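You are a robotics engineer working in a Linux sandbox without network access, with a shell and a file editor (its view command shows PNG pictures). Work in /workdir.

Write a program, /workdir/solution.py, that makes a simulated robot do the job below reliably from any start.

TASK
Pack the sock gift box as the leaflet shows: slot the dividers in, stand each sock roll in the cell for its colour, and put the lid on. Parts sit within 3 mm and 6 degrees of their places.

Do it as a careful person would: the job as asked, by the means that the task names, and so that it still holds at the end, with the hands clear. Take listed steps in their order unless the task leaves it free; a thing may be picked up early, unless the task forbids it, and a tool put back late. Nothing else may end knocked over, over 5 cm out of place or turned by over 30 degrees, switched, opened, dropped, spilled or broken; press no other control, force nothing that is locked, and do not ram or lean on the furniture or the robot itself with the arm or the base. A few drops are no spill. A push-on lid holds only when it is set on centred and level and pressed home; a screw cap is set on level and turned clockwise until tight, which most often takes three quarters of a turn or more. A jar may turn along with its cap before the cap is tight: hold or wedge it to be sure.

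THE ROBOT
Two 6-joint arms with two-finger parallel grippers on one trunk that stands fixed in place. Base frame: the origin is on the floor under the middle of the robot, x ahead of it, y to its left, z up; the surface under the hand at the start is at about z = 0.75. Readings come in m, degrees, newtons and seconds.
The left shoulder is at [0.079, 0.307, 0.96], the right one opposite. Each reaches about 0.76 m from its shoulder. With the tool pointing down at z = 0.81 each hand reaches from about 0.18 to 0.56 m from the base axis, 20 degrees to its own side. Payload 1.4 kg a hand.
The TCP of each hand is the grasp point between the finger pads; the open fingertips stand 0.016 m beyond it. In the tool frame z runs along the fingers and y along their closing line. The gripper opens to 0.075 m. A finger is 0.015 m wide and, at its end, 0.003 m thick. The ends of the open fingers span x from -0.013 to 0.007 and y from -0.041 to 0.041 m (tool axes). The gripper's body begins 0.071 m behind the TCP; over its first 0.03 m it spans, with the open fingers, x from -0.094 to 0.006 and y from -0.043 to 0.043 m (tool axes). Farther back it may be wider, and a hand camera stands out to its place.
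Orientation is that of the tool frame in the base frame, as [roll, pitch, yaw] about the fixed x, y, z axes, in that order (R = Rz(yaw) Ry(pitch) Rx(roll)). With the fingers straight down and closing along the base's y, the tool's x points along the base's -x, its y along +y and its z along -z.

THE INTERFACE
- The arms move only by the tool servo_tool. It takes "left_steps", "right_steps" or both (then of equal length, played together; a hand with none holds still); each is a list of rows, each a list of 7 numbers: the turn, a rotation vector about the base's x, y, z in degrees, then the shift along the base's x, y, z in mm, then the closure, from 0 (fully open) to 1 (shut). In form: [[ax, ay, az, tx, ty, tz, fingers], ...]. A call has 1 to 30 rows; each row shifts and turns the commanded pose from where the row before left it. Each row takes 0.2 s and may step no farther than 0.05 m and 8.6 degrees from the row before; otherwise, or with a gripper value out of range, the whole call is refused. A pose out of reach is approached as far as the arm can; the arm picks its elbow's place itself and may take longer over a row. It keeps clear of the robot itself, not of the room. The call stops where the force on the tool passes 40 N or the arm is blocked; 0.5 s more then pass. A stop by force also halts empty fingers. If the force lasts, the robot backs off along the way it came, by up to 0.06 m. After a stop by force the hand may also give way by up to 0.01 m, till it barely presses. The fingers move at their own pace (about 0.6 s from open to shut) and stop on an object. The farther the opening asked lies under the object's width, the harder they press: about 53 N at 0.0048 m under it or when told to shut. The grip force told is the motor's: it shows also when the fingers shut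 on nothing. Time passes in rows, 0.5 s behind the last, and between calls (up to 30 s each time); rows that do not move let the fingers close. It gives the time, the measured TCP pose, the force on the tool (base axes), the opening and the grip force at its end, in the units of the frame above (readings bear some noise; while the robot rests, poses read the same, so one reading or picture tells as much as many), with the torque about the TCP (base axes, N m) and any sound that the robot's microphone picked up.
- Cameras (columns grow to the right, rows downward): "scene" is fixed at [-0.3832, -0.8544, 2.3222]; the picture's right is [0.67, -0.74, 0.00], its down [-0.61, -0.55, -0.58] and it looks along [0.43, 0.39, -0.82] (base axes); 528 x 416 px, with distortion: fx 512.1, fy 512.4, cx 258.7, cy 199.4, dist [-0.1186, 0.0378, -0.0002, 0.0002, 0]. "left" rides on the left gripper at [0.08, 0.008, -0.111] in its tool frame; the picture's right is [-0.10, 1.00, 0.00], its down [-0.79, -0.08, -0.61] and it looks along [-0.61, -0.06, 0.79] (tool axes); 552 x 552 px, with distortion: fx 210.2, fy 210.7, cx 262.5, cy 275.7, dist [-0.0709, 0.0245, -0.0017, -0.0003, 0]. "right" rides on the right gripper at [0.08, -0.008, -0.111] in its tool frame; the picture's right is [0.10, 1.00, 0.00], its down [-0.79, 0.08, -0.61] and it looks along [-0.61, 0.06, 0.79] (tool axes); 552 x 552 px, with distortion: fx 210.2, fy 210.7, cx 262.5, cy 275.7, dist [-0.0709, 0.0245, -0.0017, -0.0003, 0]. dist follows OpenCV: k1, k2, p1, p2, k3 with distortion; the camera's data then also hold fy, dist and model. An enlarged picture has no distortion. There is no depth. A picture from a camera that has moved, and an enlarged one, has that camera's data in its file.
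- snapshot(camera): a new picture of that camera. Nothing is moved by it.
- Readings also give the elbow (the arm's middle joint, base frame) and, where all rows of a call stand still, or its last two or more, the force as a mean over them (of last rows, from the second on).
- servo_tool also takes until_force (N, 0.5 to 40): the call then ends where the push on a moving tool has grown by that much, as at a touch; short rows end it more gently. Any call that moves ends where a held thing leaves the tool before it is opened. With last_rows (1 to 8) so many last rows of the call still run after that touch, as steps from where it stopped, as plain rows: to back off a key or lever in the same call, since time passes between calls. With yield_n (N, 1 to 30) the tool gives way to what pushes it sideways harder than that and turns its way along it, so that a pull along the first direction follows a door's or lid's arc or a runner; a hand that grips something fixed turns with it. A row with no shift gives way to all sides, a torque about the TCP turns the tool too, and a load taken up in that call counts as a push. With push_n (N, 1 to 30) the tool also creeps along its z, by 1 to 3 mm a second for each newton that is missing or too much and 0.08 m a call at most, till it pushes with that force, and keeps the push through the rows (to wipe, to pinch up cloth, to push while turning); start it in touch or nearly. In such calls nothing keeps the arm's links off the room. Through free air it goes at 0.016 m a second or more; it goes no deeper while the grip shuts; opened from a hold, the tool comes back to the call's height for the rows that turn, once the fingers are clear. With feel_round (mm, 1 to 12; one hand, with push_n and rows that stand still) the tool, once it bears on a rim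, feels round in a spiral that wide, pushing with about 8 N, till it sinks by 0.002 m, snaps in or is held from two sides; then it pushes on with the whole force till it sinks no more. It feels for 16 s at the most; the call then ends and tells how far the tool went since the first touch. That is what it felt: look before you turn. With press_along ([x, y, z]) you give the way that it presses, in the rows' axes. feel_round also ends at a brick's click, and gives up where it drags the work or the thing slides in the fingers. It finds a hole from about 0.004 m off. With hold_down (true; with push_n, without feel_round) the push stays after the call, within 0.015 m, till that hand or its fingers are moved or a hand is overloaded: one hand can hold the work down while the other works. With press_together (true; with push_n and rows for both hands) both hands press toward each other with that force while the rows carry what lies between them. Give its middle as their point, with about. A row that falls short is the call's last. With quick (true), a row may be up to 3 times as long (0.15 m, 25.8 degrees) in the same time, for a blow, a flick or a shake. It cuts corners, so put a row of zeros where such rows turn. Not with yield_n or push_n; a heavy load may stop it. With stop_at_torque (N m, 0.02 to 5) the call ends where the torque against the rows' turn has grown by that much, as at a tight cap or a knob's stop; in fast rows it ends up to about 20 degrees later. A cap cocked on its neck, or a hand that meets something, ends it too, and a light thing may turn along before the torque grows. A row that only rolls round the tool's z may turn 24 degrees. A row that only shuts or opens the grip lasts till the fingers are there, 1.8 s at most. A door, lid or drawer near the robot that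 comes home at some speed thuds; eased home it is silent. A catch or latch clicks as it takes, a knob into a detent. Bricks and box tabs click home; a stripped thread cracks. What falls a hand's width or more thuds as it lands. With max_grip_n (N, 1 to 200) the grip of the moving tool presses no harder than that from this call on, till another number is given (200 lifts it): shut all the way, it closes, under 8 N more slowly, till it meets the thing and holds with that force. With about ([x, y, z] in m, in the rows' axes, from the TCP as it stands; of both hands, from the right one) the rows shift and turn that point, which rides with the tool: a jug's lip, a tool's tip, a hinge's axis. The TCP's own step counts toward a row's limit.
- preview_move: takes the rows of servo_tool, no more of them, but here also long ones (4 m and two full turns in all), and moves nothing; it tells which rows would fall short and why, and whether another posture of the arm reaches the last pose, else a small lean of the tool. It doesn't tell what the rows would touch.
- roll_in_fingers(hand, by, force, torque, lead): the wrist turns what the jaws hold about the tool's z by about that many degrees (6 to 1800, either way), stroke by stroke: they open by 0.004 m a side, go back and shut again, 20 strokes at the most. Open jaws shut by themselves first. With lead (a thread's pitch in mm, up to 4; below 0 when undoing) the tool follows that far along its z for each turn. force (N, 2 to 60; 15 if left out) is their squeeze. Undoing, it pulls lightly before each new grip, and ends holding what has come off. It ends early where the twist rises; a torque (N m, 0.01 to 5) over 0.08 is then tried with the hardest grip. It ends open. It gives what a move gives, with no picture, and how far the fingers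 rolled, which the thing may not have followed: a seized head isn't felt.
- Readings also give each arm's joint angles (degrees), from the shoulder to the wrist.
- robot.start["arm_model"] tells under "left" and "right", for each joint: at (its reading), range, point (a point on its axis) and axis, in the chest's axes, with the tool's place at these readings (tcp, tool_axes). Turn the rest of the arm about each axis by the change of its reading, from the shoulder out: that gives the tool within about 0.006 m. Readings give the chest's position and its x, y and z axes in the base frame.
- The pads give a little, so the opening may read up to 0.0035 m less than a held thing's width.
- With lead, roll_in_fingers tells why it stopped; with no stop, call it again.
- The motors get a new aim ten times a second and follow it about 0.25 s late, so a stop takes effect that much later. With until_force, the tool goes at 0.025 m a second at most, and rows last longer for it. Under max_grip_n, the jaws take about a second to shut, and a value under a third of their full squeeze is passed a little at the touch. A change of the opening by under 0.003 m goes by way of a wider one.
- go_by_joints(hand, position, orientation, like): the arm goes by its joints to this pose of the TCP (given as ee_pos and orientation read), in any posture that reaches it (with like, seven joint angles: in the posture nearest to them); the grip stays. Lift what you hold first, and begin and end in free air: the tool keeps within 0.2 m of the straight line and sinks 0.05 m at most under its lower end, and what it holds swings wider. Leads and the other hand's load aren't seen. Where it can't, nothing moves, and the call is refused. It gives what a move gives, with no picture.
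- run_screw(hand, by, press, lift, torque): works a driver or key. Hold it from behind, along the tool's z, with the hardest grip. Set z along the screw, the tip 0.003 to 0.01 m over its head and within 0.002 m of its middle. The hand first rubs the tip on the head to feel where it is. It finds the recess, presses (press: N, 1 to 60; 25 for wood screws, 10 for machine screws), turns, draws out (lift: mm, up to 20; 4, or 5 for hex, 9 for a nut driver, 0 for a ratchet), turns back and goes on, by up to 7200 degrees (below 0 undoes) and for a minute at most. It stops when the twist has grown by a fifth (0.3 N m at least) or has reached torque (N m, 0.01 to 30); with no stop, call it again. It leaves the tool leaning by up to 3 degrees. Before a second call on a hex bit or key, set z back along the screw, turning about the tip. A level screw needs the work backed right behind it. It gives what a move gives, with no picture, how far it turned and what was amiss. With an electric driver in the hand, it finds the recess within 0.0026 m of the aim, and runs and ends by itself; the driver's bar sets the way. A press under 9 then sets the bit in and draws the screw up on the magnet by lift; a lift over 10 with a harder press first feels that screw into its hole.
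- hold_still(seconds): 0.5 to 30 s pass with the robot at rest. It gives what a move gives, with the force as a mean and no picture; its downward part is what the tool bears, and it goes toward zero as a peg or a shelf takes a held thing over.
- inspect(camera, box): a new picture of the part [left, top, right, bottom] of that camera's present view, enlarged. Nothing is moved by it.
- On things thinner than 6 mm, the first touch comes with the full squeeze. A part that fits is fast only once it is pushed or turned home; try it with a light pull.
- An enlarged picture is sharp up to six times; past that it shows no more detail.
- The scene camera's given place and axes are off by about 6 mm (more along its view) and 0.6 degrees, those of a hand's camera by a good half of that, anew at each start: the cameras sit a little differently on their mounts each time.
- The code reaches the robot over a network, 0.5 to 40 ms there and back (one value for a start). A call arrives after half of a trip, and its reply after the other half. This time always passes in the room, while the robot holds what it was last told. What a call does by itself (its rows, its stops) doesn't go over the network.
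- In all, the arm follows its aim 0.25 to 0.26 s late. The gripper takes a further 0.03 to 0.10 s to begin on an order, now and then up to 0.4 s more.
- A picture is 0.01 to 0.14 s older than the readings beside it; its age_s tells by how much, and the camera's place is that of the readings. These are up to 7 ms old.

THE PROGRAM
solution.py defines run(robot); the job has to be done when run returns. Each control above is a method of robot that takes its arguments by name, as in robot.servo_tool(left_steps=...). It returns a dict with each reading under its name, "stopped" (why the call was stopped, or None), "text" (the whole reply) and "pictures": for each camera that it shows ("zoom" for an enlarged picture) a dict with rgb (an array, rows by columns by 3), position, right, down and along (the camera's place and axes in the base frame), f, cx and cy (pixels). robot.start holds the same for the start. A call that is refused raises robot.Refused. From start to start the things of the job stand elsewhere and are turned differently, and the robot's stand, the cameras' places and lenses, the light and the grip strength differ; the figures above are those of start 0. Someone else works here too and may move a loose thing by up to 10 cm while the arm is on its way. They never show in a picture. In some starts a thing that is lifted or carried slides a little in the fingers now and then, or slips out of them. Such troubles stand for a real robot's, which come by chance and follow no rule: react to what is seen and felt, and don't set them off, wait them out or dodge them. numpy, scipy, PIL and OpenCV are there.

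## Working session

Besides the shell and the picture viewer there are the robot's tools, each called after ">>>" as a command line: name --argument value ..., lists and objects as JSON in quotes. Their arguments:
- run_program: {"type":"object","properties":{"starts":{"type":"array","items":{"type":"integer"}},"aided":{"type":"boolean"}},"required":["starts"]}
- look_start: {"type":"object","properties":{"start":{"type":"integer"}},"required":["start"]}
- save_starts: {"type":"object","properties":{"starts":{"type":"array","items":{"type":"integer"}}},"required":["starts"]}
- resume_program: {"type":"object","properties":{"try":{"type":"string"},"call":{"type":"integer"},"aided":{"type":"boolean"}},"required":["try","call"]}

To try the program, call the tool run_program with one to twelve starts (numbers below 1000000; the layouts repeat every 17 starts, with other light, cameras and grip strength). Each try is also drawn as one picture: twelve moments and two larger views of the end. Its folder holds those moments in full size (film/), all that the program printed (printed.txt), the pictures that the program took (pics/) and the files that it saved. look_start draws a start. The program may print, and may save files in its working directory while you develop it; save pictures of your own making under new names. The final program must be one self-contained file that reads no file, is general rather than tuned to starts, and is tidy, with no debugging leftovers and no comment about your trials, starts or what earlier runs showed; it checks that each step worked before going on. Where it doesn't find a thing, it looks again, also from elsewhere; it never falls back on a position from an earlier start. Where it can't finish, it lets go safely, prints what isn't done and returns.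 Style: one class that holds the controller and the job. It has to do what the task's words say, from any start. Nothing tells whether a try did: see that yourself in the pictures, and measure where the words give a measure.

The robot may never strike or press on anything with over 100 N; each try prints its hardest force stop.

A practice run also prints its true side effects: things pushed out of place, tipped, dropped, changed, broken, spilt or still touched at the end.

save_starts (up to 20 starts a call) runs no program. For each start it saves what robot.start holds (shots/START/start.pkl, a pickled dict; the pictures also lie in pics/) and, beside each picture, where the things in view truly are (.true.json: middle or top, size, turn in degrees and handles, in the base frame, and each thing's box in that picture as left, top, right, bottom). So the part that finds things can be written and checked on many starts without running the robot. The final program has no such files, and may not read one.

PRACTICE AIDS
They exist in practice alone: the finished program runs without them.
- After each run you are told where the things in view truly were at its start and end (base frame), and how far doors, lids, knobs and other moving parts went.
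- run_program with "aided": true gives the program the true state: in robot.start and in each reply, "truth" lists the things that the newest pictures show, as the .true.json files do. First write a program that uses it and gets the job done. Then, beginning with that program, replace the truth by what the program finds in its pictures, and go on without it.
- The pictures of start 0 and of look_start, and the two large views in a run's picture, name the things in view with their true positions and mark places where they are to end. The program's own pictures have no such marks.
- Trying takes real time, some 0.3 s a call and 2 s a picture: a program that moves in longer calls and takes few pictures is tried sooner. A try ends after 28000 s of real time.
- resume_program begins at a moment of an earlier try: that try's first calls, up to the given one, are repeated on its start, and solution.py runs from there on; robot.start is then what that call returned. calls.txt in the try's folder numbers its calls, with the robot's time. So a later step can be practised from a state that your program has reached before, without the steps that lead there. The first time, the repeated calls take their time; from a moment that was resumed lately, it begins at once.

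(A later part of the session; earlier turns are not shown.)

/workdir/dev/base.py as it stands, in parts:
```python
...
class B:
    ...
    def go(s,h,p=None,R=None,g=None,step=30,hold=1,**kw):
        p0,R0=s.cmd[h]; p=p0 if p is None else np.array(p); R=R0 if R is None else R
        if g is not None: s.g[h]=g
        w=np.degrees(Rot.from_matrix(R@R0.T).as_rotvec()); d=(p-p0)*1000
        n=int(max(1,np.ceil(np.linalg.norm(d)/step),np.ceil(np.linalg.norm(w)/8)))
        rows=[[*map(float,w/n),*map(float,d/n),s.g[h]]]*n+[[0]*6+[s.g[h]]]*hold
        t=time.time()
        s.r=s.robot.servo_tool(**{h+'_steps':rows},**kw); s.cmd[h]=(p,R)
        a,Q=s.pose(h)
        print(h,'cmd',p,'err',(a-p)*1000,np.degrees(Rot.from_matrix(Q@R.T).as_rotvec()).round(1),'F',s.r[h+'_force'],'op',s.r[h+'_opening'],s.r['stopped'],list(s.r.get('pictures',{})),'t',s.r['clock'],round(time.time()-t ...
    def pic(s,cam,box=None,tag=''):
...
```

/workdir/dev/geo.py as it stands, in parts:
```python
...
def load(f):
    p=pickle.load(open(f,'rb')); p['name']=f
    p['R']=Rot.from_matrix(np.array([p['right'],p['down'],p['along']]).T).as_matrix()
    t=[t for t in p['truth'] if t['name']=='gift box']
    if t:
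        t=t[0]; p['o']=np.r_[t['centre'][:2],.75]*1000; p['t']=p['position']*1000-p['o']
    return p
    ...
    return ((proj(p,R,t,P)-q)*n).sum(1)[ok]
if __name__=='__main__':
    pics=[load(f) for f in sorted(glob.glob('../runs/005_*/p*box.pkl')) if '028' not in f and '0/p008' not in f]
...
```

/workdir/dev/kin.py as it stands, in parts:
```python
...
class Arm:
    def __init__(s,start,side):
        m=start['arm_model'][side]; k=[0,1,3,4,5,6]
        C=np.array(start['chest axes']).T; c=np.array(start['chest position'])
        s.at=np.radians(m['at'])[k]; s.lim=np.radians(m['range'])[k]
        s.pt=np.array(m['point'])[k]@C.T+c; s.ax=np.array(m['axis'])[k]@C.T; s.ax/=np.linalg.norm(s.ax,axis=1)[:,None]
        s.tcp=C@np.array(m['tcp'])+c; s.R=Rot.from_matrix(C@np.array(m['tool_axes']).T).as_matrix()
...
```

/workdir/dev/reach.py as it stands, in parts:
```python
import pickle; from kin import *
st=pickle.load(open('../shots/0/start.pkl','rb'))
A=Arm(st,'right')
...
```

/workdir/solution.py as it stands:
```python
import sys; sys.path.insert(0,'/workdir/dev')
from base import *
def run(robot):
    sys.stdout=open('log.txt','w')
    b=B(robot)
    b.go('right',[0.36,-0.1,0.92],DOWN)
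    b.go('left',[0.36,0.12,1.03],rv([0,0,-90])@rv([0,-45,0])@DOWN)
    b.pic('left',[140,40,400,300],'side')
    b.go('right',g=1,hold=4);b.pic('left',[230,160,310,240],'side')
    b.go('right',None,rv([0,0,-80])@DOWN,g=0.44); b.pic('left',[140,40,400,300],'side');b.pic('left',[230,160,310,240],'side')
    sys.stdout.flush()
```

```bash
mkdir -p /workdir/dev/src; cd /workdir/dev/src
cat > 0_head.py <<'E'
"""Pack the sock gift box: five dividers, twelve sock rolls, the lid.

The arms' readings are several millimetres and degrees off, so every grasp and
every placement is steered by the hand cameras: edge models of the parts are
fitted to enlarged pictures, and the hand is corrected until the part is where
it belongs. Lengths are in mm, angles in degrees, poses are 4 x 4 matrices.
"""
from functools import partial
from itertools import product
from types import SimpleNamespace as Record

import cv2
import numpy as np
from scipy.ndimage import map_coordinates, maximum_filter
from scipy.spatial.transform import Rotation

TABLE = 750.0
JAW = 75.0                      # widest opening
FINGERTIP = 16.0                # reach of the fingers beyond the TCP
PLATFORM = (162.0, 437.0, 858.0)  # front, side and top of the robot's own plate
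JOINT_LOW = np.array([-148, -88, 14, -88, -88, -118])
JOINT_HIGH = np.array([148, 118, 175, 88, 88, 118])

# The kit. A part's frame is at the middle of its foot, z up. The box and the
# lid have x along their short side; a divider has x along its length.
PITCH = 51.0
FLOOR, SHOULDER, RIM = 5.0, 24.5, 42.0
BOX_INNER, BOX_RIM, BOX_OUTER = (76.5, 102.0), (82.3, 107.8), (86.5, 112.0)
LONG, SHORT, DIVIDER_HEIGHT = 209.0, 158.0, 36.0
ROLL_RADIUS, ROLL_HEIGHT = 21.0, 52.0

# The leaflet: rows from the far side to the near one, cells from left to right.
PATTERN = (("pink", "yellow", "green", "red"),
           ("blue", "grey", "grey", "blue"),
           ("red", "green", "yellow", "pink"))


# ---------------------------------------------------------------- geometry

def frame(at=(0, 0, 0), turn=(0, 0, 0)):
    """The pose with this position and this rotation vector."""
    pose = np.eye(4)
    pose[:3, :3] = cv2.Rodrigues(np.radians(np.asarray(turn, float)))[0]
    pose[:3, 3] = at
    return pose


def upright(at, heading=0.0):
    return frame(at, (0, 0, heading))


def hand_frame(at, heading, tilt):
    """Jaws level, fingers leaning by `tilt` from straight down toward `heading`."""
    return upright(at, heading) @ frame(turn=(0, 180 - tilt, 0))


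def inverse(pose):
    back = np.eye(4)
    back[:3, :3] = pose[:3, :3].T
    back[:3, 3] = -pose[:3, :3].T @ pose[:3, 3]
    return back


def carry(pose, points):
    """Points given in a frame, expressed in that frame's parent."""
    return np.asarray(points, float) @ pose[:3, :3].T + pose[:3, 3]


def difference(start, end):
    """Shift and rotation vector, in the parent's axes, from one pose to another."""
    turn = Rotation.from_matrix(end[:3, :3] @ start[:3, :3].T).as_rotvec(degrees=True)
    return np.r_[end[:3, 3] - start[:3, 3], turn]


def moved(pose, change):
    """The pose after a shift and a turn about its own origin, in the parent's axes."""
    result = frame(pose[:3, 3] + change[:3], change[3:])
    result[:3, :3] = result[:3, :3] @ pose[:3, :3]
    return result


def raised(pose, height):
    return frame((0, 0, height)) @ pose


def offset(reference, pose):
    """Shift and rotation vector of a pose in the axes of a reference pose."""
    return difference(np.eye(4), inverse(reference) @ pose)


def heading_of(pose):
    return float(np.degrees(np.arctan2(-pose[0, 1], pose[1, 1])))


def lean_of(pose):
    return float(np.degrees(np.arccos(np.clip(pose[2, 2], -1, 1))))


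def length(vector):
    return np.linalg.norm(vector, axis=-1)


def block(half, low, high):
    """The corners of an upright block."""
    return np.array(list(product((-half[0], half[0]), (-half[1], half[1]), (low, high))), float)


# -------------------------------------------------------------- kinematics

def arm_base(side):
    return np.array([60.0, 300.0 if side == "left" else -300.0, 960.0])


def bearing(side, at):
    """The direction in which a point lies from an arm's base."""
    return float(np.degrees(np.arctan2(at[1] - arm_base(side)[1], at[0] - arm_base(side)[0])))


def tool_pose(side, joints):
    swing, shoulder, elbow, pitch, yaw, roll = joints
    return (upright(arm_base(side), swing) @ frame((20, 0, 0), (0, shoulder, 0))
            @ frame((0, 0, 264), (0, elbow - 90, 0)) @ frame((245, 0, 60), (0, pitch, 0))
            @ upright((74, 0, 0), yaw) @ frame(turn=(roll, 0, 0))
            @ frame((166, 0, -44), (0, 90, 0)))


def joint_angles(side, pose):
    """Inverse of tool_pose. Out of reach, the elbow's angle comes out under its limit."""
    wrist = carry(pose, (-44, 0, -166)) - arm_base(side)
    swing = np.arctan2(wrist[1], wrist[0])
    axes = upright((0, 0, 0), -np.degrees(swing))[:3, :3] @ pose[:3, :3]
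    dip = np.arctan2(-axes[2, 2], axes[0, 2])
    out = np.hypot(wrist[0], wrist[1]) - 20 - 74 * np.cos(dip)
    up = wrist[2] + 74 * np.sin(dip)
    upper, fore, crank = 264.0, np.hypot(245, 60), np.arctan2(60, 245)
    cosine = (out ** 2 + up ** 2 - upper ** 2 - fore ** 2) / (2 * upper * fore)
    bend = np.arccos(max(cosine, -1)) if cosine <= 1 else -np.arccosh(cosine)
    shoulder = np.arctan2(out, up) - np.arctan2(fore * np.sin(bend), upper + fore * np.cos(bend))
    elbow = bend + crank
    return np.degrees([swing, shoulder, elbow, dip + np.pi / 2 - shoulder - elbow,
                       np.arcsin(np.clip(axes[1, 2], -1, 1)), np.arctan2(axes[1, 0], axes[1, 1])])


E
cat > 1_models.py <<'E'
# ------------------------------------------------------------- edge models
# A model gives, for an eye at a place in the part's frame, one row per edge
# point: the point, the edge's direction, and the side that is the brighter.

def edge(start, end, bright, count):
    points = np.linspace(start, end, count)
    along = np.subtract(end, start) / length(np.subtract(end, start))
    return np.hstack([points, np.tile(np.r_[along, bright], (count, 1))])


def on_wall(axis, sign, out, along, up):
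    """A vector given from one of a rectangle's four sides."""
    return (sign * out, along, up) if axis == 0 else (along, sign * out, up)


def grid_lines(count):
    return (np.arange(count) - (count - 1) / 2) * PITCH


def finger_edges(_eye, opening):
    rows = []
    for s in (-1, 1):
        y = s * opening / 2
        rows += [edge((7, y + s * 2.9, 12), (7, y + s * 6.1, -6), (0, s, 0), 10),
                 edge((7, y + s * 7.8, -14), (7, y + s * 21.5, -32), (0, s, 0), 10),
                 edge((-5, y - s * 0.45, 12), (-30, y + s * 0.85, -12), (0, -s, 0), 10),
                 edge((7, y + s * 0.8, 14), (7, y + s * 1.6, 14), (1, 0, 1), 3)]
    return np.vstack(rows)


def box_outline(eye):
    """Where the box's white ends: at the rim, or at the blue base on sides facing the eye."""
    rows = []
    for axis, sign in product((0, 1), (-1, 1)):
        at = partial(on_wall, axis, sign)
        out, half = BOX_RIM[axis], BOX_RIM[1 - axis] - 4
        z = SHOULDER if sign * eye[axis] > out else RIM
        rows.append(edge(at(out, -half, z), at(out, half, z), at(-1, 0, 0), 28))
    return np.vstack(rows)


def box_edges(eye, dividers=()):
    """Outline, rim, liner and grooves, and the tops of the dividers that are in."""
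    rows = [box_outline(eye)]
    for axis, sign in product((0, 1), (-1, 1)):
        at = partial(on_wall, axis, sign)
        out, half, inner = BOX_RIM[axis], BOX_RIM[1 - axis] - 4, BOX_INNER[axis]
        slant = (sign * eye[axis] - out) / max(eye[2] - RIM, 1)
        if slant > 0.15:
            rows.append(edge(at(out, -half, RIM), at(out, half, RIM), at(-1, 0, 0), 20))
        elif slant < -0.15:
            rows += [edge(at(inner, m - 18, RIM), at(inner, m + 18, RIM), at(1, 0, 0), 4)
                     for m in grid_lines(4 - axis)]
            for m, s in product(grid_lines(3 - axis), (-1, 1)):
                if (axis, m) not in dividers:
                    rows.append(edge(at(inner, m + s * 1.9, 30), at(inner, m + s * 1.9, 37),
                                     at(0, s, 0), 2))
    for axis, place in dividers:
        top = FLOOR + DIVIDER_HEIGHT
        s = 1 if eye[1 - axis] > place else -1
        at = partial(on_wall, 1 - axis, 1)
        rows += [edge(at(place + s * 1.5, m - 16, top), at(place + s * 1.5, m + 16, top),
                      at(-s, 0, 0), 4) for m in grid_lines(3 + axis)]
    return np.vstack(rows)


def divider_edges(_eye, size):
    """The bright top face of a divider; a long one's is broken by three slots."""
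    cuts = [m + s * 3.9 for m in grid_lines(3) for s in (-1, 1)] if size == LONG else []
    ends = [1.5 - size / 2, *cuts, size / 2 - 1.5]
    rows = []
    for a, b in zip(ends[::2], ends[1::2]):
        rows += [edge((a + 3, s * 1.5, DIVIDER_HEIGHT), (b - 3, s * 1.5, DIVIDER_HEIGHT),
                      (0, -s, 0), int((b - a) / 6)) for s in (-1, 1)]
        rows += [edge((x, -0.3, DIVIDER_HEIGHT), (x, 0.3, DIVIDER_HEIGHT), (s, 0, 0), 3)
                 for x, s in ((a, 1), (b, -1))]
    return np.vstack(rows)


def divider_template(eye, size):
    """The top face, and edges of the wrong sign that count against a longer bright line."""
    beyond = [edge((e * (size / 2 + 2), s * 1.5, DIVIDER_HEIGHT),
                   (e * (size / 2 + 22), s * 1.5, DIVIDER_HEIGHT), (0, s, 0), 7)
              for e, s in product((-1, 1), (-1, 1))]
    return np.vstack([divider_edges(eye, size), *beyond])


E
cat > 2_picture.py <<'E'
# ---------------------------------------------------------------- pictures

def project(view, points):
    seen = carry(inverse(view.pose), points)
    return view.focal * seen[..., :2] / np.maximum(seen[..., 2:], 5.0) + view.centre


def eye_in(view, pose):
    return carry(inverse(pose), view.pose[:3, 3])


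def masked(view, solids):
    """The view without the pixels that these convex solids cover."""
    usable = view.usable.copy()
    for corners in solids:
        if carry(inverse(view.pose), corners)[:, 2].max() > 15:
            pixels = np.clip(project(view, corners), -9000, 9000).astype(np.int32)
            cv2.fillConvexPoly(usable, cv2.convexHull(pixels), 0)
    return Record(**{**vars(view), "usable": usable})


def sample(image, pixels, order=1):
    return map_coordinates(image, [pixels[..., 1], pixels[..., 0]], order=order, mode="nearest")


def whiteness(view):
    return view.rgb.min(axis=2)


def trace(view, pose, edges):
    """A model's pixels, their normals toward the bright side, and which of them are in sight."""
    pixels = project(view, carry(pose, edges[:, :3]))
    along = project(view, carry(pose, edges[:, :3] + 0.1 * edges[:, 3:6])) - pixels
    bright = project(view, carry(pose, edges[:, :3] + 0.1 * edges[:, 6:9])) - pixels
    normal = along[:, ::-1] * (-1, 1) / (length(along)[:, None] + 1e-12)
    normal *= np.sign((bright * normal).sum(axis=1))[:, None]
    return pixels, normal, sample(view.usable, pixels, order=0) > 0


def nearest_steps(image, pixels, normal, reach):
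    """Where the image rises along each normal, and whether it clearly does."""
    steps = np.arange(-reach - 1, reach + 1.01, 0.5)
    line = pixels[:, None] + steps[:, None] * normal[:, None]
    beside = (normal[:, ::-1] * (-1.2, 1.2))[:, None]
    profile = sum(sample(image, line + k * beside) for k in (-1, 0, 1)) / 3
    slope = profile[:, 2:] - profile[:, :-2]
    before, here, after = slope[:, :-2], slope[:, 1:-1], slope[:, 2:]
    steps = steps[2:-2]
    merit = here * (here >= before) * (here > after) * np.exp(-(steps / reach) ** 2)
    best = np.arange(len(pixels)), merit.argmax(axis=1)
    curve = np.minimum(before[best] - 2 * here[best] + after[best], -1e-6)
    shift = steps[best[1]] + np.clip(0.25 * (before[best] - after[best]) / curve, -0.5, 0.5)
    return pixels + shift[:, None] * normal, merit[best] > 3.5


def fit(view, image, model, prior, spread, reaches=(6, 4, 3, 2), start=None):
    """Fit a part's pose to the picture's edges.

    `spread` tells how far the pose may be from `prior`, as shifts and turns in
    the part's own axes. The result tells what share of the edges in sight were
    found (support), how many (count), and the pose's remaining doubt.
    """
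    pose = prior if start is None else start
    stiffness = np.diag(1.0 / np.square(spread))
    for reach in reaches:
        edges = model(eye_in(view, pose))
        pixels, normal, visible = trace(view, pose, edges)
        if visible.sum() < 8:
            return Record(pose=pose, support=0.0, count=0, doubt=np.array(spread, float))
        points, normal = edges[visible, :3], normal[visible]
        target, found = nearest_steps(image, pixels[visible], normal, reach)
        scale = max(0.6, reach / 4)
        for _ in range(4):
            relative = inverse(view.pose) @ pose
            seen = carry(relative, points)
            flat = seen[:, :2] / seen[:, 2:]
            miss = ((target - view.focal * flat - view.centre) * normal).sum(axis=1)
            pull = np.c_[normal, -(flat * normal).sum(axis=1)] * view.focal / seen[:, 2:]
            pull = pull @ relative[:3, :3]
            slopes = np.c_[pull, np.radians(np.cross(points, pull))]
            weighted = slopes.T * found / (2 * (scale ** 2 + miss ** 2))
            firmness = weighted @ slopes + stiffness
            step = np.linalg.solve(firmness, weighted @ miss - stiffness @ offset(prior, pose))
            pose = pose @ frame(step[:3], step[3:])
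    hits = found & (np.abs(miss) < max(1.0, reach / 2))
    return Record(pose=pose, support=hits.mean(), count=int(hits.sum()),
                  doubt=np.sqrt(np.diag(np.linalg.inv(firmness))))


def plan_view(view, image, centre, half, cell):
    """The picture as a map of the level plane through `centre`: rows along x, columns along y."""
    x, y = (np.arange(-n, n + 1) * cell for n in half)
    points = np.stack([*np.meshgrid(x, y, indexing="ij"), np.zeros((len(x), len(y)))], axis=-1)
    pixels = project(view, points + centre).astype(np.float32)
    return (cv2.remap(image, pixels, None, cv2.INTER_LINEAR, borderMode=cv2.BORDER_REPLICATE),
            cv2.remap(view.usable, pixels, None, cv2.INTER_NEAREST))


def search(view, image, model, guess, span, turns, cell, blur=0.8, keep=1):
    """Slide and turn a model over the table around `guess`; the best (score, pose) pairs."""
    eye = view.pose[:3, 3]
    level = carry(guess, model(eye_in(view, guess))[:, :3])[:, 2].max()

    def flatten(points):
        return (eye + (points - eye) * ((level - eye[2]) / (points[:, 2:] - eye[2])))[:, :2]

    templates = []
    for turn in turns:
        pose = moved(guess, np.array([0, 0, 0, 0, 0, turn], float))
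        edges = model(eye_in(view, pose))
        spots, along, bright = (flatten(carry(pose, edges[:, :3] + 0.1 * d))
                                for d in (0, edges[:, 3:6], edges[:, 6:9]))
        normal = (along - spots)[:, ::-1] * (-1, 1) / (length(along - spots)[:, None] + 1e-12)
        normal *= np.sign(((bright - spots) * normal).sum(axis=1))[:, None]
        templates.append((pose, np.rint((spots - guess[:2, 3]) / cell).astype(int), normal))
    border = max(np.abs(spots).max() for _, spots, _ in templates)
    nx, ny = np.ceil(np.broadcast_to(span, 2) / cell).astype(int)
    flat, usable = plan_view(view, image, np.r_[guess[:2, 3], level], (nx + border, ny + border), cell)
    slope = np.array(np.gradient(cv2.GaussianBlur(flat, (0, 0), blur)))
    slope *= usable / (np.hypot(*slope) + 6 / blur)
    best = np.full((2 * nx + 1, 2 * ny + 1), -1.0, np.float32)
    which = np.zeros(best.shape, int)
    for k, (_, spots, normal) in enumerate(templates):
        score = np.zeros_like(best)
        for (i, j), (a, b) in zip(spots + border, (normal / len(normal)).tolist()):
            window = slope[:, i:i + 2 * nx + 1, j:j + 2 * ny + 1]
            score += a * window[0] + b * window[1]
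        which[score > best] = k
        best = np.maximum(best, score)
    peaks = np.argwhere(best == maximum_filter(best, size=int(24 / cell)))
    peaks = peaks[np.argsort(-best[tuple(peaks.T)])[:keep]]
    return [(float(best[i, j]), frame(((i - nx) * cell, (j - ny) * cell, 0)) @ templates[which[i, j]][0])
            for i, j in peaks]


E
cat > 3_motion.py <<'E'
class GiftBoxPacker:
    """The controller of both arms and the packing job."""

    def __init__(self, robot):
        self.robot = robot
        self.state = robot.start
        self.arms = {side: self.new_arm(side) for side in ("left", "right")}
        self.left, self.right = self.arms["left"], self.arms["right"]
        self.box = None
        self.dividers_in = []
        self.loose_dividers = []
        self.rolls = []
        self.lid = None

    # ------------------------------------------------------------- the arms

    def new_arm(self, side):
        reading = self.reading(side)
        camera = self.camera_pose(self.robot.start["pictures"][side])
        return Record(side=side, command=reading, trim=np.zeros(6), width=JAW,
                      mount=inverse(reading) @ camera, errors=np.zeros(6),
                      error_spread=np.diag(np.square([1.0, 2.0, 2.0, 2.5, 2.0, 2.5])),
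                      sighted=False, load=None)

    def reading(self, side):
        pose = frame(np.array(self.state[side + "_ee_pos"]) * 1000)
        angles = self.state[side + "_orientation"]
        pose[:3, :3] = Rotation.from_euler("xyz", angles, degrees=True).as_matrix()
        return pose

    def opening(self, arm):
        return 1000 * self.state[arm.side + "_opening"]

    def tool(self, arm):
        """Where the tool truly is: its reading, corrected by the joints' learnt errors."""
        return self.with_errors(arm.side, self.reading(arm.side), arm.errors)

    @staticmethod
    def with_errors(side, pose, errors):
        joints = joint_angles(side, pose)
        return pose @ inverse(tool_pose(side, joints)) @ tool_pose(side, joints + errors)

    @staticmethod
    def slack(arm, *poses):
        """How far the joints stay from their limits in all of these poses."""
        joints = np.array([joint_angles(arm.side, pose) for pose in poses])
        read = joints - arm.errors
        return min((read - JOINT_LOW).min(), (JOINT_HIGH - read).min(),
                   (joints[:, 2].min() - JOINT_LOW[2]) / 3)

    def play(self, arm, goals, stride=30.0, rest=1, **options):
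        """Pass through tool poses in as few calls as can be. False if a call was stopped."""
        closure = float(np.clip(1 - arm.width / JAW, 0, 1))
        rows = []
        for goal in goals:
            command = moved(self.with_errors(arm.side, goal, -arm.errors), arm.trim)
            change = difference(arm.command, command)
            count = int(max(length(change[:3]) / stride, length(change[3:]) / 8.0)) + 1
            rows += [[*(np.roll(change, 3) / count).tolist(), closure]] * count
            arm.command = command
        rows += [[0.0] * 6 + [closure]] * rest
        for first in range(0, len(rows), 30):
            steps = {arm.side + "_steps": rows[first:first + 30]}
            self.state = self.robot.servo_tool(**steps, **options)
            if self.state["stopped"]:
                arm.command, arm.trim = self.reading(arm.side), np.zeros(6)
                return False
        return True

    def settle(self, arm, goal, within=0.6, tries=4, free_z=False):
        """Go to a pose, and trim the command against the joints' friction until the tool is there."""
        for attempt in range(tries):
            if attempt:
                arm.trim = np.clip(arm.trim + 0.8 * miss, -8, 8)
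            if not self.play(arm, [goal], stride=15.0):
                return False
            miss = difference(self.tool(arm), goal) * (1, 1, not free_z, 1, 1, 1)
            if max(length(miss[:2]), abs(miss[2]) / 2, length(miss[3:])) < within:
                break
        return True

    def travel(self, arm, goal, height):
        """Rise to `height` above the table, swing over to the goal and come down to it."""
        ends = [raised(pose, max(0.0, TABLE + height - pose[2, 3])) for pose in (self.tool(arm), goal)]
        change = difference(*ends)
        path = []
        if length(change[:3]) > 150 or length(change[3:]) > 60:
            first, last = (joint_angles(arm.side, pose) for pose in ends)
            count = int(max(length(change[:3]) / 36, length(last - first) / 8)) + 1
            for share in np.arange(1, count) / count:
                pose = tool_pose(arm.side, first + share * (last - first))
                path.append(raised(pose, ends[0][2, 3] + share * change[2] - pose[2, 3]))
        arm.trim = np.zeros(6)
        return self.play(arm, [ends[0], *path, ends[1], goal], stride=46.0)

    def set_jaws(self, arm, width, force=200):
        rest = 1 + int(abs(width - self.opening(arm)) / 25) + 3 * (width == 0)
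        arm.width = width
        self.play(arm, [], rest=rest, max_grip_n=force)

    def lookout(self, arm, x, y, height, tilt=0.0, heading=None):
        """The nearest reachable pose to one with the tool over (x, y)."""
        at = np.array([x, y, TABLE + height])
        heading = bearing(arm.side, at) if heading is None else heading
        inward = np.r_[(arm_base(arm.side) - at)[:2], 0]
        for step in range(60):
            pose = hand_frame(at + inward * step / 120, heading, min(tilt + 1.5 * step, max(tilt, 35)))
            if self.slack(arm, pose) > 6:
                break
        return pose

    def park(self, arm):
        """Move an arm out to its own side, clear of the other arm and the work."""
        at = (250, 1.7 * arm_base(arm.side)[1], TABLE + 200)
        if length(self.tool(arm)[:3, 3] - at) > 30:
            self.travel(arm, hand_frame(at, 0, 0), 130)

E
cat > 4_sight.py <<'E'
    # ----------------------------------------------------------- the cameras

    @staticmethod
    def camera_pose(picture):
        pose = frame(np.array(picture["position"]) * 1000)
        axes = np.array([picture["right"], picture["down"], picture["along"]]).T
        pose[:3, :3] = Rotation.from_matrix(axes).as_matrix()
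        return pose

    def look(self, arm, points, margin=18):
        """An enlarged picture around these points, by an arm's camera or (None) the scene camera."""
        camera = arm.side if arm else "scene"
        lens = self.robot.start["pictures"][camera]
        pose = self.tool(arm) @ arm.mount if arm else self.camera_pose(lens)
        seen = carry(inverse(pose), points)
        flat = np.clip(seen[:, :2] / np.maximum(seen[:, 2:], 10), -1.6, 1.6)
        square = (flat ** 2).sum(axis=1, keepdims=True)
        k1, k2 = lens.get("dist", (0, 0))[:2]
        pixels = flat * (1 + k1 * square + k2 * square ** 2) * lens["f"] + (lens["cx"], lens["cy"])
        size = np.array(lens["rgb"].shape[1::-1])
        low = np.clip(pixels.min(axis=0) - margin, 0, size - 60)
        high = np.clip(pixels.max(axis=0) + margin, low + 60, size)
        reply = self.robot.inspect(camera=camera, box=[int(v) for v in (*low, *high)])
        picture = reply["pictures"]["zoom"]
        rgb = cv2.GaussianBlur(np.asarray(picture["rgb"], np.float32), (0, 0), 0.6)
        usable = np.zeros(rgb.shape[:2], np.uint8)
        usable[3:-3, 3:-3] = 1
        view = Record(rgb=rgb, usable=usable, pose=pose, focal=picture["f"],
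                      centre=np.array([picture["cx"], picture["cy"]]))
        if arm:
            view = masked(view, [carry(self.tool(arm), part) for part in self.hand_solids(arm)])
        return view

    def hand_solids(self, arm):
        """The fingers and the gripper's body, a little enlarged, in the tool's frame."""
        half = self.opening(arm) / 2
        sections = (((9, -5, 18, 5), (9, -35, -12, 9)), ((9, -35, -12, 9), (9, -96, -52, 38)))
        solids = [[(x, s * (half + y), z) for front, back, z, thick in section
                   for x in (front, back) for y in (-1.5, thick)]
                  for section in sections for s in (-1, 1)]
        return solids + [list(product((9, -96), (-half - 40, half + 40), (-52, -140)))]

    def calibrate_mount(self, arm):
        """Find where the camera sits on the hand from the open fingers in its picture."""
        self.set_jaws(arm, JAW)
        tool = self.tool(arm)
        model = partial(finger_edges, opening=self.opening(arm))
        view = self.look(arm, carry(tool, model(None)[:, :3]), margin=14)
        view.usable[3:-3, 3:-3] = 1
        image = 60 * np.log(view.rgb.max(axis=2).clip(0, 120) + 20)
        shifts = np.array(list(product((-5, -2.5, 0, 2.5, 5), (-5, 0, 5), (0,)))) @ view.pose[:3, :3].T
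        fingers = max((fit(view, image, model, tool, (4, 4, 4, 0.05, 0.05, 0.2), (8, 5, 3, 2.5),
                           start=frame(shift) @ tool) for shift in shifts), key=lambda f: f.count)
        if fingers.count < 44:
            return False
        arm.mount = inverse(fingers.pose) @ view.pose
        return True

    def surveys(self, arms, about=None):
        """Views of the table from one place after another, the nearest to `about` first."""
        stops = [(arm, x, y * np.sign(arm_base(arm.side)[1]), tilt) for arm in arms
                 for y in (380, 110, 540, 250) for x, tilt in ((390, 0), (540, 22), (290, 0))]
        if about is not None:
            stops.sort(key=lambda stop: length(np.subtract(stop[1:3], about[:2])))
        for number, (arm, x, y, tilt) in enumerate(stops):
            self.make_way(arm)
            arm.width = 0
            self.travel(arm, self.lookout(arm, x, y, 170, tilt, heading=0), 130)
            ahead = carry(self.tool(arm) @ arm.mount, [(-95, -125, 100), (95, 45, 100)])
            yield arm, self.look(arm, ahead, margin=0)
            if number % 4 == 1:
                for middle in (y - 130, y + 130):
                    yield None, self.look(None, block((260, 170), 0, 50) + (480, middle, TABLE), 0)

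    def make_way(self, arm):
        self.park(self.left if arm is self.right else self.right)

    # --------------------------------------------------------------- the box

    def fit_box(self, view, guess, spread, span, turns):
        """The box in a view, near a guess; None if it isn't there."""
        image = whiteness(view)
        model = partial(box_edges, dividers=self.dividers_in)
        if span > 20:
            starts = [fit(view, image, box_outline, pose, spread, (16, 12, 8, 5)).pose for _, pose in
                      search(view, image, box_outline, guess, span, turns, 3.0, blur=1.3, keep=4)]
        else:
            starts = [guess, fit(view, image, box_outline, guess, spread, (12, 8, 5)).pose,
                      search(view, image, model, guess, span, turns, 1.0, blur=1.2)[0][1]]
        fits = []
        for start in starts:
            tops = [carry(start @ roll.cell.place, roll_solid(RIM - FLOOR - 2, 3.0))
                    for roll in self.rolls if roll.cell]
            fits.append(fit(masked(view, tops), image, model, start, spread))
        best = max(fits, key=lambda f: f.count * f.support)
        return best if best.support > 0.55 and best.count > 55 else None

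    def sight_box(self, arm):
        """Look at the box from where the hand is. Its pose as this arm has to aim for it, or None."""
        loose = not arm.sighted
        spread = (15, 15, 10, 4, 4, 5) if loose else (8, 8, 4, 1.5, 1.5, 3)
        for span, turns in ((12, (-2, 0, 2)), (130, range(-32, 33, 4)))[loose:]:
            extent = np.add(BOX_RIM, span / 3 if loose or span < 20 else 90)
            view = self.look(arm, carry(self.box, block(extent, SHOULDER, RIM)), margin=10)
            around = masked(view, [carry(self.tool(arm), arm.load)] if arm.load is not None else [])
            found = self.fit_box(around, self.box, spread, span, turns)
            if found:
                seen = inverse(view.pose) @ found.pose
                self.learn(arm, found.pose)
                view.pose = self.tool(arm) @ arm.mount
                return Record(pose=view.pose @ seen, view=view, doubt=found.doubt)
        return None

    def learn(self, arm, seen):
        """Update the joints' errors and the box's place: the box stands level on the table."""
        tool = self.tool(arm)
        joints = joint_angles(arm.side, tool)
        grasp = inverse(tool_pose(arm.side, joints)) @ seen
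        slopes = np.array([difference(seen, tool_pose(arm.side, joints + 0.1 * e) @ grasp) / 0.1
                           for e in np.eye(6)]).T
        miss = difference(seen, self.box)
        strayed = length(miss[:2]) > (8 if arm.sighted else 35) or not self.right.sighted
        noise = (200, 200, 1.5, 0.4, 0.4, 60) if strayed else (3, 3, 1.5, 0.4, 0.4, 0.8)
        spread = arm.error_spread + 0.01 * np.eye(6)
        gain = spread @ slopes.T @ np.linalg.inv(slopes @ spread @ slopes.T + np.diag(np.square(noise)))
        arm.errors = arm.errors + gain @ miss
        arm.error_spread = spread - gain @ slopes @ spread
        arm.sighted = True
        seen = self.tool(arm) @ inverse(tool) @ seen
        self.box = upright((*seen[:2, 3], TABLE), heading_of(seen))

    def view_box(self, arm, height=130.0, heading=None, tilt=8.0):
        """Go over the box and look at it; if it isn't there, search the table for it."""
        self.make_way(arm)
        for _ in range(3):
            self.travel(arm, self.lookout(arm, *self.box[:2, 3], height, tilt, heading), height)
            box = self.sight_box(arm)
            if box:
                return box
            if arm.load is None:
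                self.find_box()
            height += 25
        raise RuntimeError("the box can't be seen")

    def find_box(self):
        known = self.box is not None
        for _, view in self.surveys([self.right], self.box[:2, 3] if known else (400, 0)):
            guess = upright((450, np.clip(view.pose[1, 3], -200, 200), TABLE),
                            heading_of(self.box) if known else 0)
            found = self.fit_box(view, guess, (15, 15, 10, 4, 4, 5), 330, range(-88, 89, 4))
            if found:
                self.box = upright((*found.pose[:2, 3], TABLE), heading_of(found.pose))
                return
        raise RuntimeError("the box wasn't found")

    def calibrate(self, arm):
        """Learn an arm's camera mount and joint errors from several views of the box."""
        self.make_way(arm)
        ahead = bearing(arm.side, self.box[:, 3])
        for back, aside in ((50, 0), (90, 30), (10, -30), (130, 0), (60, 150)):
            x, y, _ = carry(upright(self.box[:3, 3], ahead), (-back, aside, 0))
            self.travel(arm, self.lookout(arm, x, y, 110), 110)
            if self.calibrate_mount(arm):
                break
        else:
            raise RuntimeError(f"the {arm.side} camera can't make out its fingers")
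        for height, turn, tilt in ((150, 0, 5), (110, 0, 20), (120, 45, 5)):
            self.view_box(arm, height, ahead + turn, tilt)

E
cat > 5_div.py <<'E'
    # ---------------------------------------------------------- the dividers

    def holding(self, arm, least):
        return self.opening(arm) > least

    def find_dividers(self, size, about=None):
        """Survey the table until a standing divider of this size is known."""
        for arm, view in self.surveys([self.right], about):
            guess = upright((450, -380, TABLE + 4), 90)
            view = masked(view, [carry(self.box, block(BOX_OUTER, 0, RIM))])
            self.loose_dividers = [d for s in (LONG, SHORT) for d in
                                   self.spot_dividers(view, s, guess, (270, 330), np.arange(-30, 31, 1.0), 8)]
            if any(divider.size == size for divider in self.loose_dividers):
                return
        raise RuntimeError("no standing divider of the needed length was found")

    @staticmethod
    def spot_dividers(view, size, guess, span, turns, keep):
        image = whiteness(view)
        found = []
        for score, pose in search(view, image, partial(divider_template, size=size), guess,
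                                  span, turns, 1.0, blur=0.9, keep=keep):
            result = fit(view, image, partial(divider_edges, size=size), pose,
                         (4, 4, 2, 0.05, 0.3, 2), (4, 3, 2))
            if score > 0.36 and result.support > 0.75:
                found.append(Record(size=size, pose=result.pose, score=score))
        return found

    def plan_divider(self, arm, divider, place):
        """The grip, and the ways round for taking and placing, that suit the arm best."""
        shift = -7.0 if divider.size == SHORT else 14.0
        plans = []
        for tilt, take, put in product((10, 0, 20, 30, 40), (0, 180), (0, 180)):
            sink = 3 + 0.15 * tilt
            grip = hand_frame((shift, 0, DIVIDER_HEIGHT - sink), 0, tilt)
            source = divider.pose @ upright((0, 0, 0), take)
            target = place @ upright((0, 0, 0), put)
            slack = self.slack(arm, source @ grip, raised(source @ grip, 35),
                               self.box @ target @ grip, raised(self.box @ target @ grip, 55))
            merit = min(slack, 9) + 0.02 * slack - 0.06 * abs(tilt - 8)
            plans.append(Record(merit=merit, grip=grip, source=source, place=target))
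        return max(plans, key=lambda plan: plan.merit)

    def take_divider(self, arm, size, plan):
        """Line the jaws up over a standing divider, grip it and lift it. Its pose in the hand, or None."""
        pose = plan.source
        arm.width = 30
        self.travel(arm, raised(pose @ plan.grip, 34), 95)
        for attempt in range(6):
            view = self.look(arm, carry(pose, block((size / 2 + 22, 20), 30, DIVIDER_HEIGHT)), 8)
            found = self.spot_dividers(view, size, pose, (16, 16), np.arange(-4, 4.1, 0.5), 1)
            if not found:
                return None
            pose = found[0].pose
            miss = offset(raised(pose @ plan.grip, 28), self.tool(arm))
            if attempt and length(miss[:3]) < 3 and length(miss[3:]) < 1.5:
                break
            self.settle(arm, raised(pose @ plan.grip, 28), 1.0, 2)
        self.settle(arm, pose @ plan.grip, 0.7)
        held = inverse(self.tool(arm)) @ pose
        self.set_jaws(arm, 0, force=40)
        self.play(arm, [raised(pose @ plan.grip, 20)], stride=8.0, rest=0)
        if not self.holding(arm, 0.8):
            return None
        along, _, up, _, pitch, _ = offset(inverse(plan.grip), held)
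        return inverse(plan.grip) @ frame((along, 0, up), (0, pitch, 0))

    def held_divider(self, arm, view, size, held):
        """Measure the divider in the hand from the half of it that the camera sees."""
        result = fit(view, whiteness(view), partial(divider_edges, size=size), self.tool(arm) @ held,
                     (2, 0.4, 0.5, 0.05, 0.3, 0.5), (5, 3, 2))
        return inverse(self.tool(arm)) @ result.pose if result.support > 0.6 else held

    def insert_divider(self, arm, size, held, place):
        """Bring the held divider over its grooves and slide it down them."""
        arm.load = carry(held, block((size / 2 + 2, 3.5), -2, DIVIDER_HEIGHT + 1))
        view = self.look(arm, carry(self.tool(arm), arm.load))
        held = self.held_divider(arm, view, size, held)
        clear = RIM - FLOOR
        self.travel(arm, raised(self.box @ place, clear + 14) @ inverse(held), 100)
        for attempt in range(8):
            box = self.sight_box(arm) or self.view_box(arm)
            miss = offset(box.pose @ place, self.tool(arm) @ held)
            across = abs(miss[1]) + abs(np.radians(miss[5])) * size / 2
            self.note("align", miss, across)
            if attempt and across < 1.0 and abs(miss[0]) < 1.2 and length(miss[3:5]) < 1.2:
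                break
            self.settle(arm, box.pose @ raised(place, clear + 5) @ inverse(held), 0.5)
        for height in (clear - 9, 12, -1):
            self.play(arm, [box.pose @ raised(place, height) @ inverse(held)], stride=4.0)
            box = self.sight_box(arm) or box
            miss = offset(box.pose @ place, self.tool(arm) @ held)
            self.note("down", height, miss)
        arm.load = None
        self.set_jaws(arm, 12)
        self.play(arm, [raised(self.tool(arm), 40)], stride=12.0)
        return True

    def slot_divider(self, size, axis, line):
        arm = self.right
        place = upright((0, line, FLOOR)) if axis == 0 else upright((line, 0, FLOOR), 90)
        for _ in range(3):
            if not any(divider.size == size for divider in self.loose_dividers):
                self.find_dividers(size)
            divider = min((d for d in self.loose_dividers if d.size == size), key=lambda d: d.pose[0, 3])
            self.loose_dividers = [d for d in self.loose_dividers if d is not divider]
            plan = self.plan_divider(arm, divider, place)
            self.note("plan", plan.merit, lean_of(plan.grip), heading_of(plan.source), heading_of(plan.place))
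            held = self.take_divider(arm, size, plan)
            if held is not None and self.insert_divider(arm, size, held, plan.place):
                self.dividers_in.append((axis, line))
                return
        raise RuntimeError("a divider would not go in")

E
cat > 9_run.py <<'E'
    # --------------------------------------------------------------- the job

    def note(self, *words):
        pass

    def pack(self):
        self.find_box()
        self.calibrate(self.right)
        for line in grid_lines(2)[::-1]:
            self.slot_divider(LONG, 1, line)
        for line in grid_lines(3)[[1, 2, 0]]:
            self.slot_divider(SHORT, 0, line)
        self.view_box(self.right)


def run(robot):
    GiftBoxPacker(robot).pack()
E
cd ..; cat > wrap.py <<'E'
"""dev wrapper: logs to log.txt, saves every view (v###.pkl) and the packer's state (s###.pkl) for resume"""
import sys, pickle, traceback, os, numpy as np, cv2, time, types
import core
from core import *
np.set_printoptions(precision=1,suppress=True,linewidth=200)
LOG=None
def log(*a):
    print(*[round(float(x),2) if isinstance(x,(float,np.floating)) else x for x in a],file=LOG,flush=True)
def short(t): return f"{t['name'].replace(' sock roll','').replace(' divider','')} {[round(c*1000) for c in t['centre']]} y{t['yaw']:.0f} t{t['tilt']}"
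class Spy:
    def __init__(s,robot): s.r=robot; s.start=robot.start; s.Refused=robot.Refused; s.n=0; s.seen=set(); s.truth=None; s.clock=0
    def __getattr__(s,name):
        def call(**kw):
            r=getattr(s.r,name)(**kw); s.n+=1
            if name=='servo_tool':
                h='left' if 'left_steps' in kw else 'right'; s.clock=r['clock']; rows=np.array(kw[h+'_steps'])
                known=('left_','right_','chest','clock','left joints','right joints')
                extra=[l for l in r['text'].split('\n') if not l.startswith(known)]
                log(f'  #{s.n} t{r["clock"]} {h[0]} n{len(rows)} d',rows[:,3:6].sum(0),'at',np.array(r[h+'_ee_pos'])*1000,'F',r[h+'_force'],'op',r[h+'_opening']*1000,'g',r[h+'_grip_force'],*(['STOP',r['stopped']] if r['stopped'] else []),*(['TEXT']+extra if extra else []))
            if r.get('truth'):
                s.truth=r['truth']; new=[short(t) for t in r['truth'] if short(t) not in s.seen]; s.seen|=set(new)
                if new: log(f'  #{s.n} TRUE','; '.join(new))
            return r
        return call
_fit=core.fit; FITS=[]
def fit2(view,image,model,prior,spread,*a,**k):
    r=_fit(view,image,model,prior,spread,*a,**k)
    if hasattr(view,'id'):
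        px,_,vis=trace(view,r.pose,model(eye_in(view,r.pose)))
        with open(f'v{view.id:04d}.fits','ab') as f: pickle.dump((getattr(model,'func',model).__name__,px[vis].astype(np.float32),r.support,r.count),f)
    return r
core.fit=fit2
class Dev(core.GiftBoxPacker):
    def note(s,*a): log(f'#{s.robot.n}',*a)
    def look(s,arm,*a,**k):
        v=super().look(arm,*a,**k); v.id=s.robot.n
        d={**vars(v),'rgb':None,'usable':np.packbits(v.usable),'shape':v.usable.shape,'truth':s.robot.truth,'by':sys._getframe(1).f_code.co_name,'side':arm and arm.side,'self':s.snap()}
        pickle.dump(d,open(f'v{v.id:04d}.pkl','wb')); log(f'  #{v.id} look',d['by'],d['side'],'f',round(v.focal)); return v
    def snap(s): return {k:({a:b for a,b in v.items() if a not in('pictures','text','arm_model')} if k=='state' else v) for k,v in vars(s).items() if k!='robot'}
    def fit_box(s,view,guess,*a):
        r=super().fit_box(view,guess,*a)
        log('    box',*((offset(guess,r.pose),'sup',r.support,r.count,'doubt',r.doubt.round(2).tolist()) if r else ('NONE',))); return r
def traced(name):
    def f(s,*a,**k):
        log(f'#{s.robot.n} >>',name,*[getattr(x,'side',None) or getattr(x,'colour',None) or (x if np.isscalar(x) else '.') for x in a])
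        pickle.dump(s.snap(),open(f's{s.robot.n:04d}.pkl','wb'))
        return getattr(core.GiftBoxPacker,name)(s,*a,**k)
    return f
for n in dir(core.GiftBoxPacker):
    if n.split('_')[0] in('slot','find','take','insert','calibrate','fill','put','close','press','check','rescue','reseat','stand'): setattr(Dev,n,traced(n))
def run(robot,body=None,state=None):
    global LOG
    LOG=open('log.txt','w'); t=time.time(); spy=Spy(robot)
    if state:
        d=os.path.dirname(state); spy.start={**pickle.load(open(d+'/start.pkl','rb')),**{k:v for k,v in robot.start.items() if k!='pictures'}}
    pickle.dump(spy.start,open('start.pkl','wb'))
    p=Dev(spy)
    if state: vars(p).update(pickle.load(open(state,'rb')))
    try: (body or Dev.pack)(p)
    except Exception: log(traceback.format_exc()); print(traceback.format_exc()[-300:])
    log('END',spy.n,'calls',spy.clock,'s; real',round(time.time()-t))
E
cat > build.sh <<'E'
cd /workdir/dev; cat src/*.py > core.py; python3 -m pyflakes core.py 2>/dev/null; python3 -c "import core"
printf 'import sys; sys.path.insert(0,"/workdir/dev")\nfrom wrap import run\n' > ../solution.py; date
E
cat > tools.py <<'E'
import pickle,glob,os,sys,cv2,numpy as np
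from core import *
np.set_printoptions(precision=2,suppress=True,linewidth=200)
def rundir(r): return glob.glob(f'/workdir/runs/{r}')[0] if glob.glob(f'/workdir/runs/{r}') else glob.glob(f'/workdir/runs/{r}*')[0]
def view(r,n):
    D=rundir(r); d=pickle.load(open(f'{D}/v{n:04d}.pkl','rb'))
    first=min(int(os.path.basename(f)[1:5]) for f in glob.glob(D+'/v*.pkl')); zs=sorted(int(os.path.basename(f).split('_')[0]) for f in glob.glob(D+'/pics/*_zoom.png')); zs=[z for z in zs if z>0]
    im=cv2.imread(f'{D}/pics/{n+zs[0]-first:03d}_zoom.png')[...,::-1]
    d['raw']=im; d['rgb']=cv2.GaussianBlur(im.astype(np.float32),(0,0),.6); d['usable']=np.unpackbits(d['usable'])[:im.shape[0]*im.shape[1]].reshape(d['shape']); d.pop('id')
    return Record(**d)
def packer(v):
    p=GiftBoxPacker.__new__(GiftBoxPacker); vars(p).update(getattr(v,'self')); return p
def views(r,by=None):
    for f in sorted(glob.glob(rundir(r)+'/v*.pkl')):
        if by is None or pickle.load(open(f,'rb'))['by'] in by: yield int(f[-8:-4])
def dots(im,px,c=(255,0,0)):
    for u in px: cv2.circle(im,tuple(np.clip(np.rint(u*16),-1e6,1e6).astype(int)),14,c,-1,cv2.LINE_AA,4)
def sheet(L,cols=3,sc=1,out='/workdir/dev/a.png'):
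    h=max(a.shape[0] for a in L); w=max(a.shape[1] for a in L); P=[]
    for a in L:
        b=np.zeros((h,w,3),np.uint8); b[:a.shape[0],:a.shape[1]]=a if a.ndim==3 else a[...,None]; P.append(cv2.resize(b,None,fx=sc,fy=sc,interpolation=cv2.INTER_AREA))
    cols=min(cols,len(P))
    while len(P)%cols: P.append(np.zeros_like(P[0]))
    cv2.imwrite(out,np.vstack([np.hstack(P[i:i+cols]) for i in range(0,len(P),cols)])[...,::-1])
if __name__=='__main__':  # tools.py run cols scale n n n : views with their best fits
    r=sys.argv[1]; L=[]
    for n in map(int,sys.argv[4:]):
        v=view(r,n); im=v.raw.copy(); F=[]
        if os.path.exists(f'{rundir(r)}/v{n:04d}.fits'):
            with open(f'{rundir(r)}/v{n:04d}.fits','rb') as f:
                while f.peek(1): F.append(pickle.load(f))
        cv2.drawContours(im,cv2.findContours(v.usable,cv2.RETR_LIST,cv2.CHAIN_APPROX_SIMPLE)[0],-1,(0,120,255),1); txt=f'{n} {v.by}'
        for k,name in enumerate(sorted({f[0] for f in F}-{'box_outline'})):
            G=sorted([f for f in F if f[0]==name],key=lambda f:-f[2]*f[3])
            for g in (G[:1] if name[:3] in('box','fin','lid') else G): dots(im,g[1],[(255,0,0),(255,0,255),(0,255,255)][k%3])
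            txt+=f' {name[:3]} {G[0][2]:.2f}/{G[0][3]}'
        cv2.putText(im,txt,(4,20),0,.65,(0,0,0),4); cv2.putText(im,txt,(4,20),0,.65,(255,255,0),1); L.append(im)
    sheet(L,int(sys.argv[2]),float(sys.argv[3]))
E
bash build.sh; python3 - <<'E'
from core import *
import pickle
st=pickle.load(open('../shots/3/start.pkl','rb'))
p=GiftBoxPacker(Record(start=st))
for s in('left','right'):
    q=joint_angles(s,p.reading(s)); print(q.round(1),st[s+'_joint angles'],difference(tool_pose(s,q),p.reading(s)).round(2))
T=hand_frame((400,-100,830),70,30); print(difference(tool_pose('right',joint_angles('right',T)),T).round(3))
E
```

```text
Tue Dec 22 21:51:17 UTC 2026
[ 40.9   4.4 102.3  72.8   0.5  40.8] [-40.8, 4.4, 0.0, 102.4, 72.9, 90.5, -40.7] [ 0.  0.  0.  0. -0.  0.]
[-25.7   5.3  96.   78.2  -0.6 -25.5] [-25.7, 5.3, 0.0, 96.0, 78.2, 90.6, -25.6] [-0.  0. -0.  0.  0.  0.]
[-0. -0.  0. -0.  0. -0.]
```

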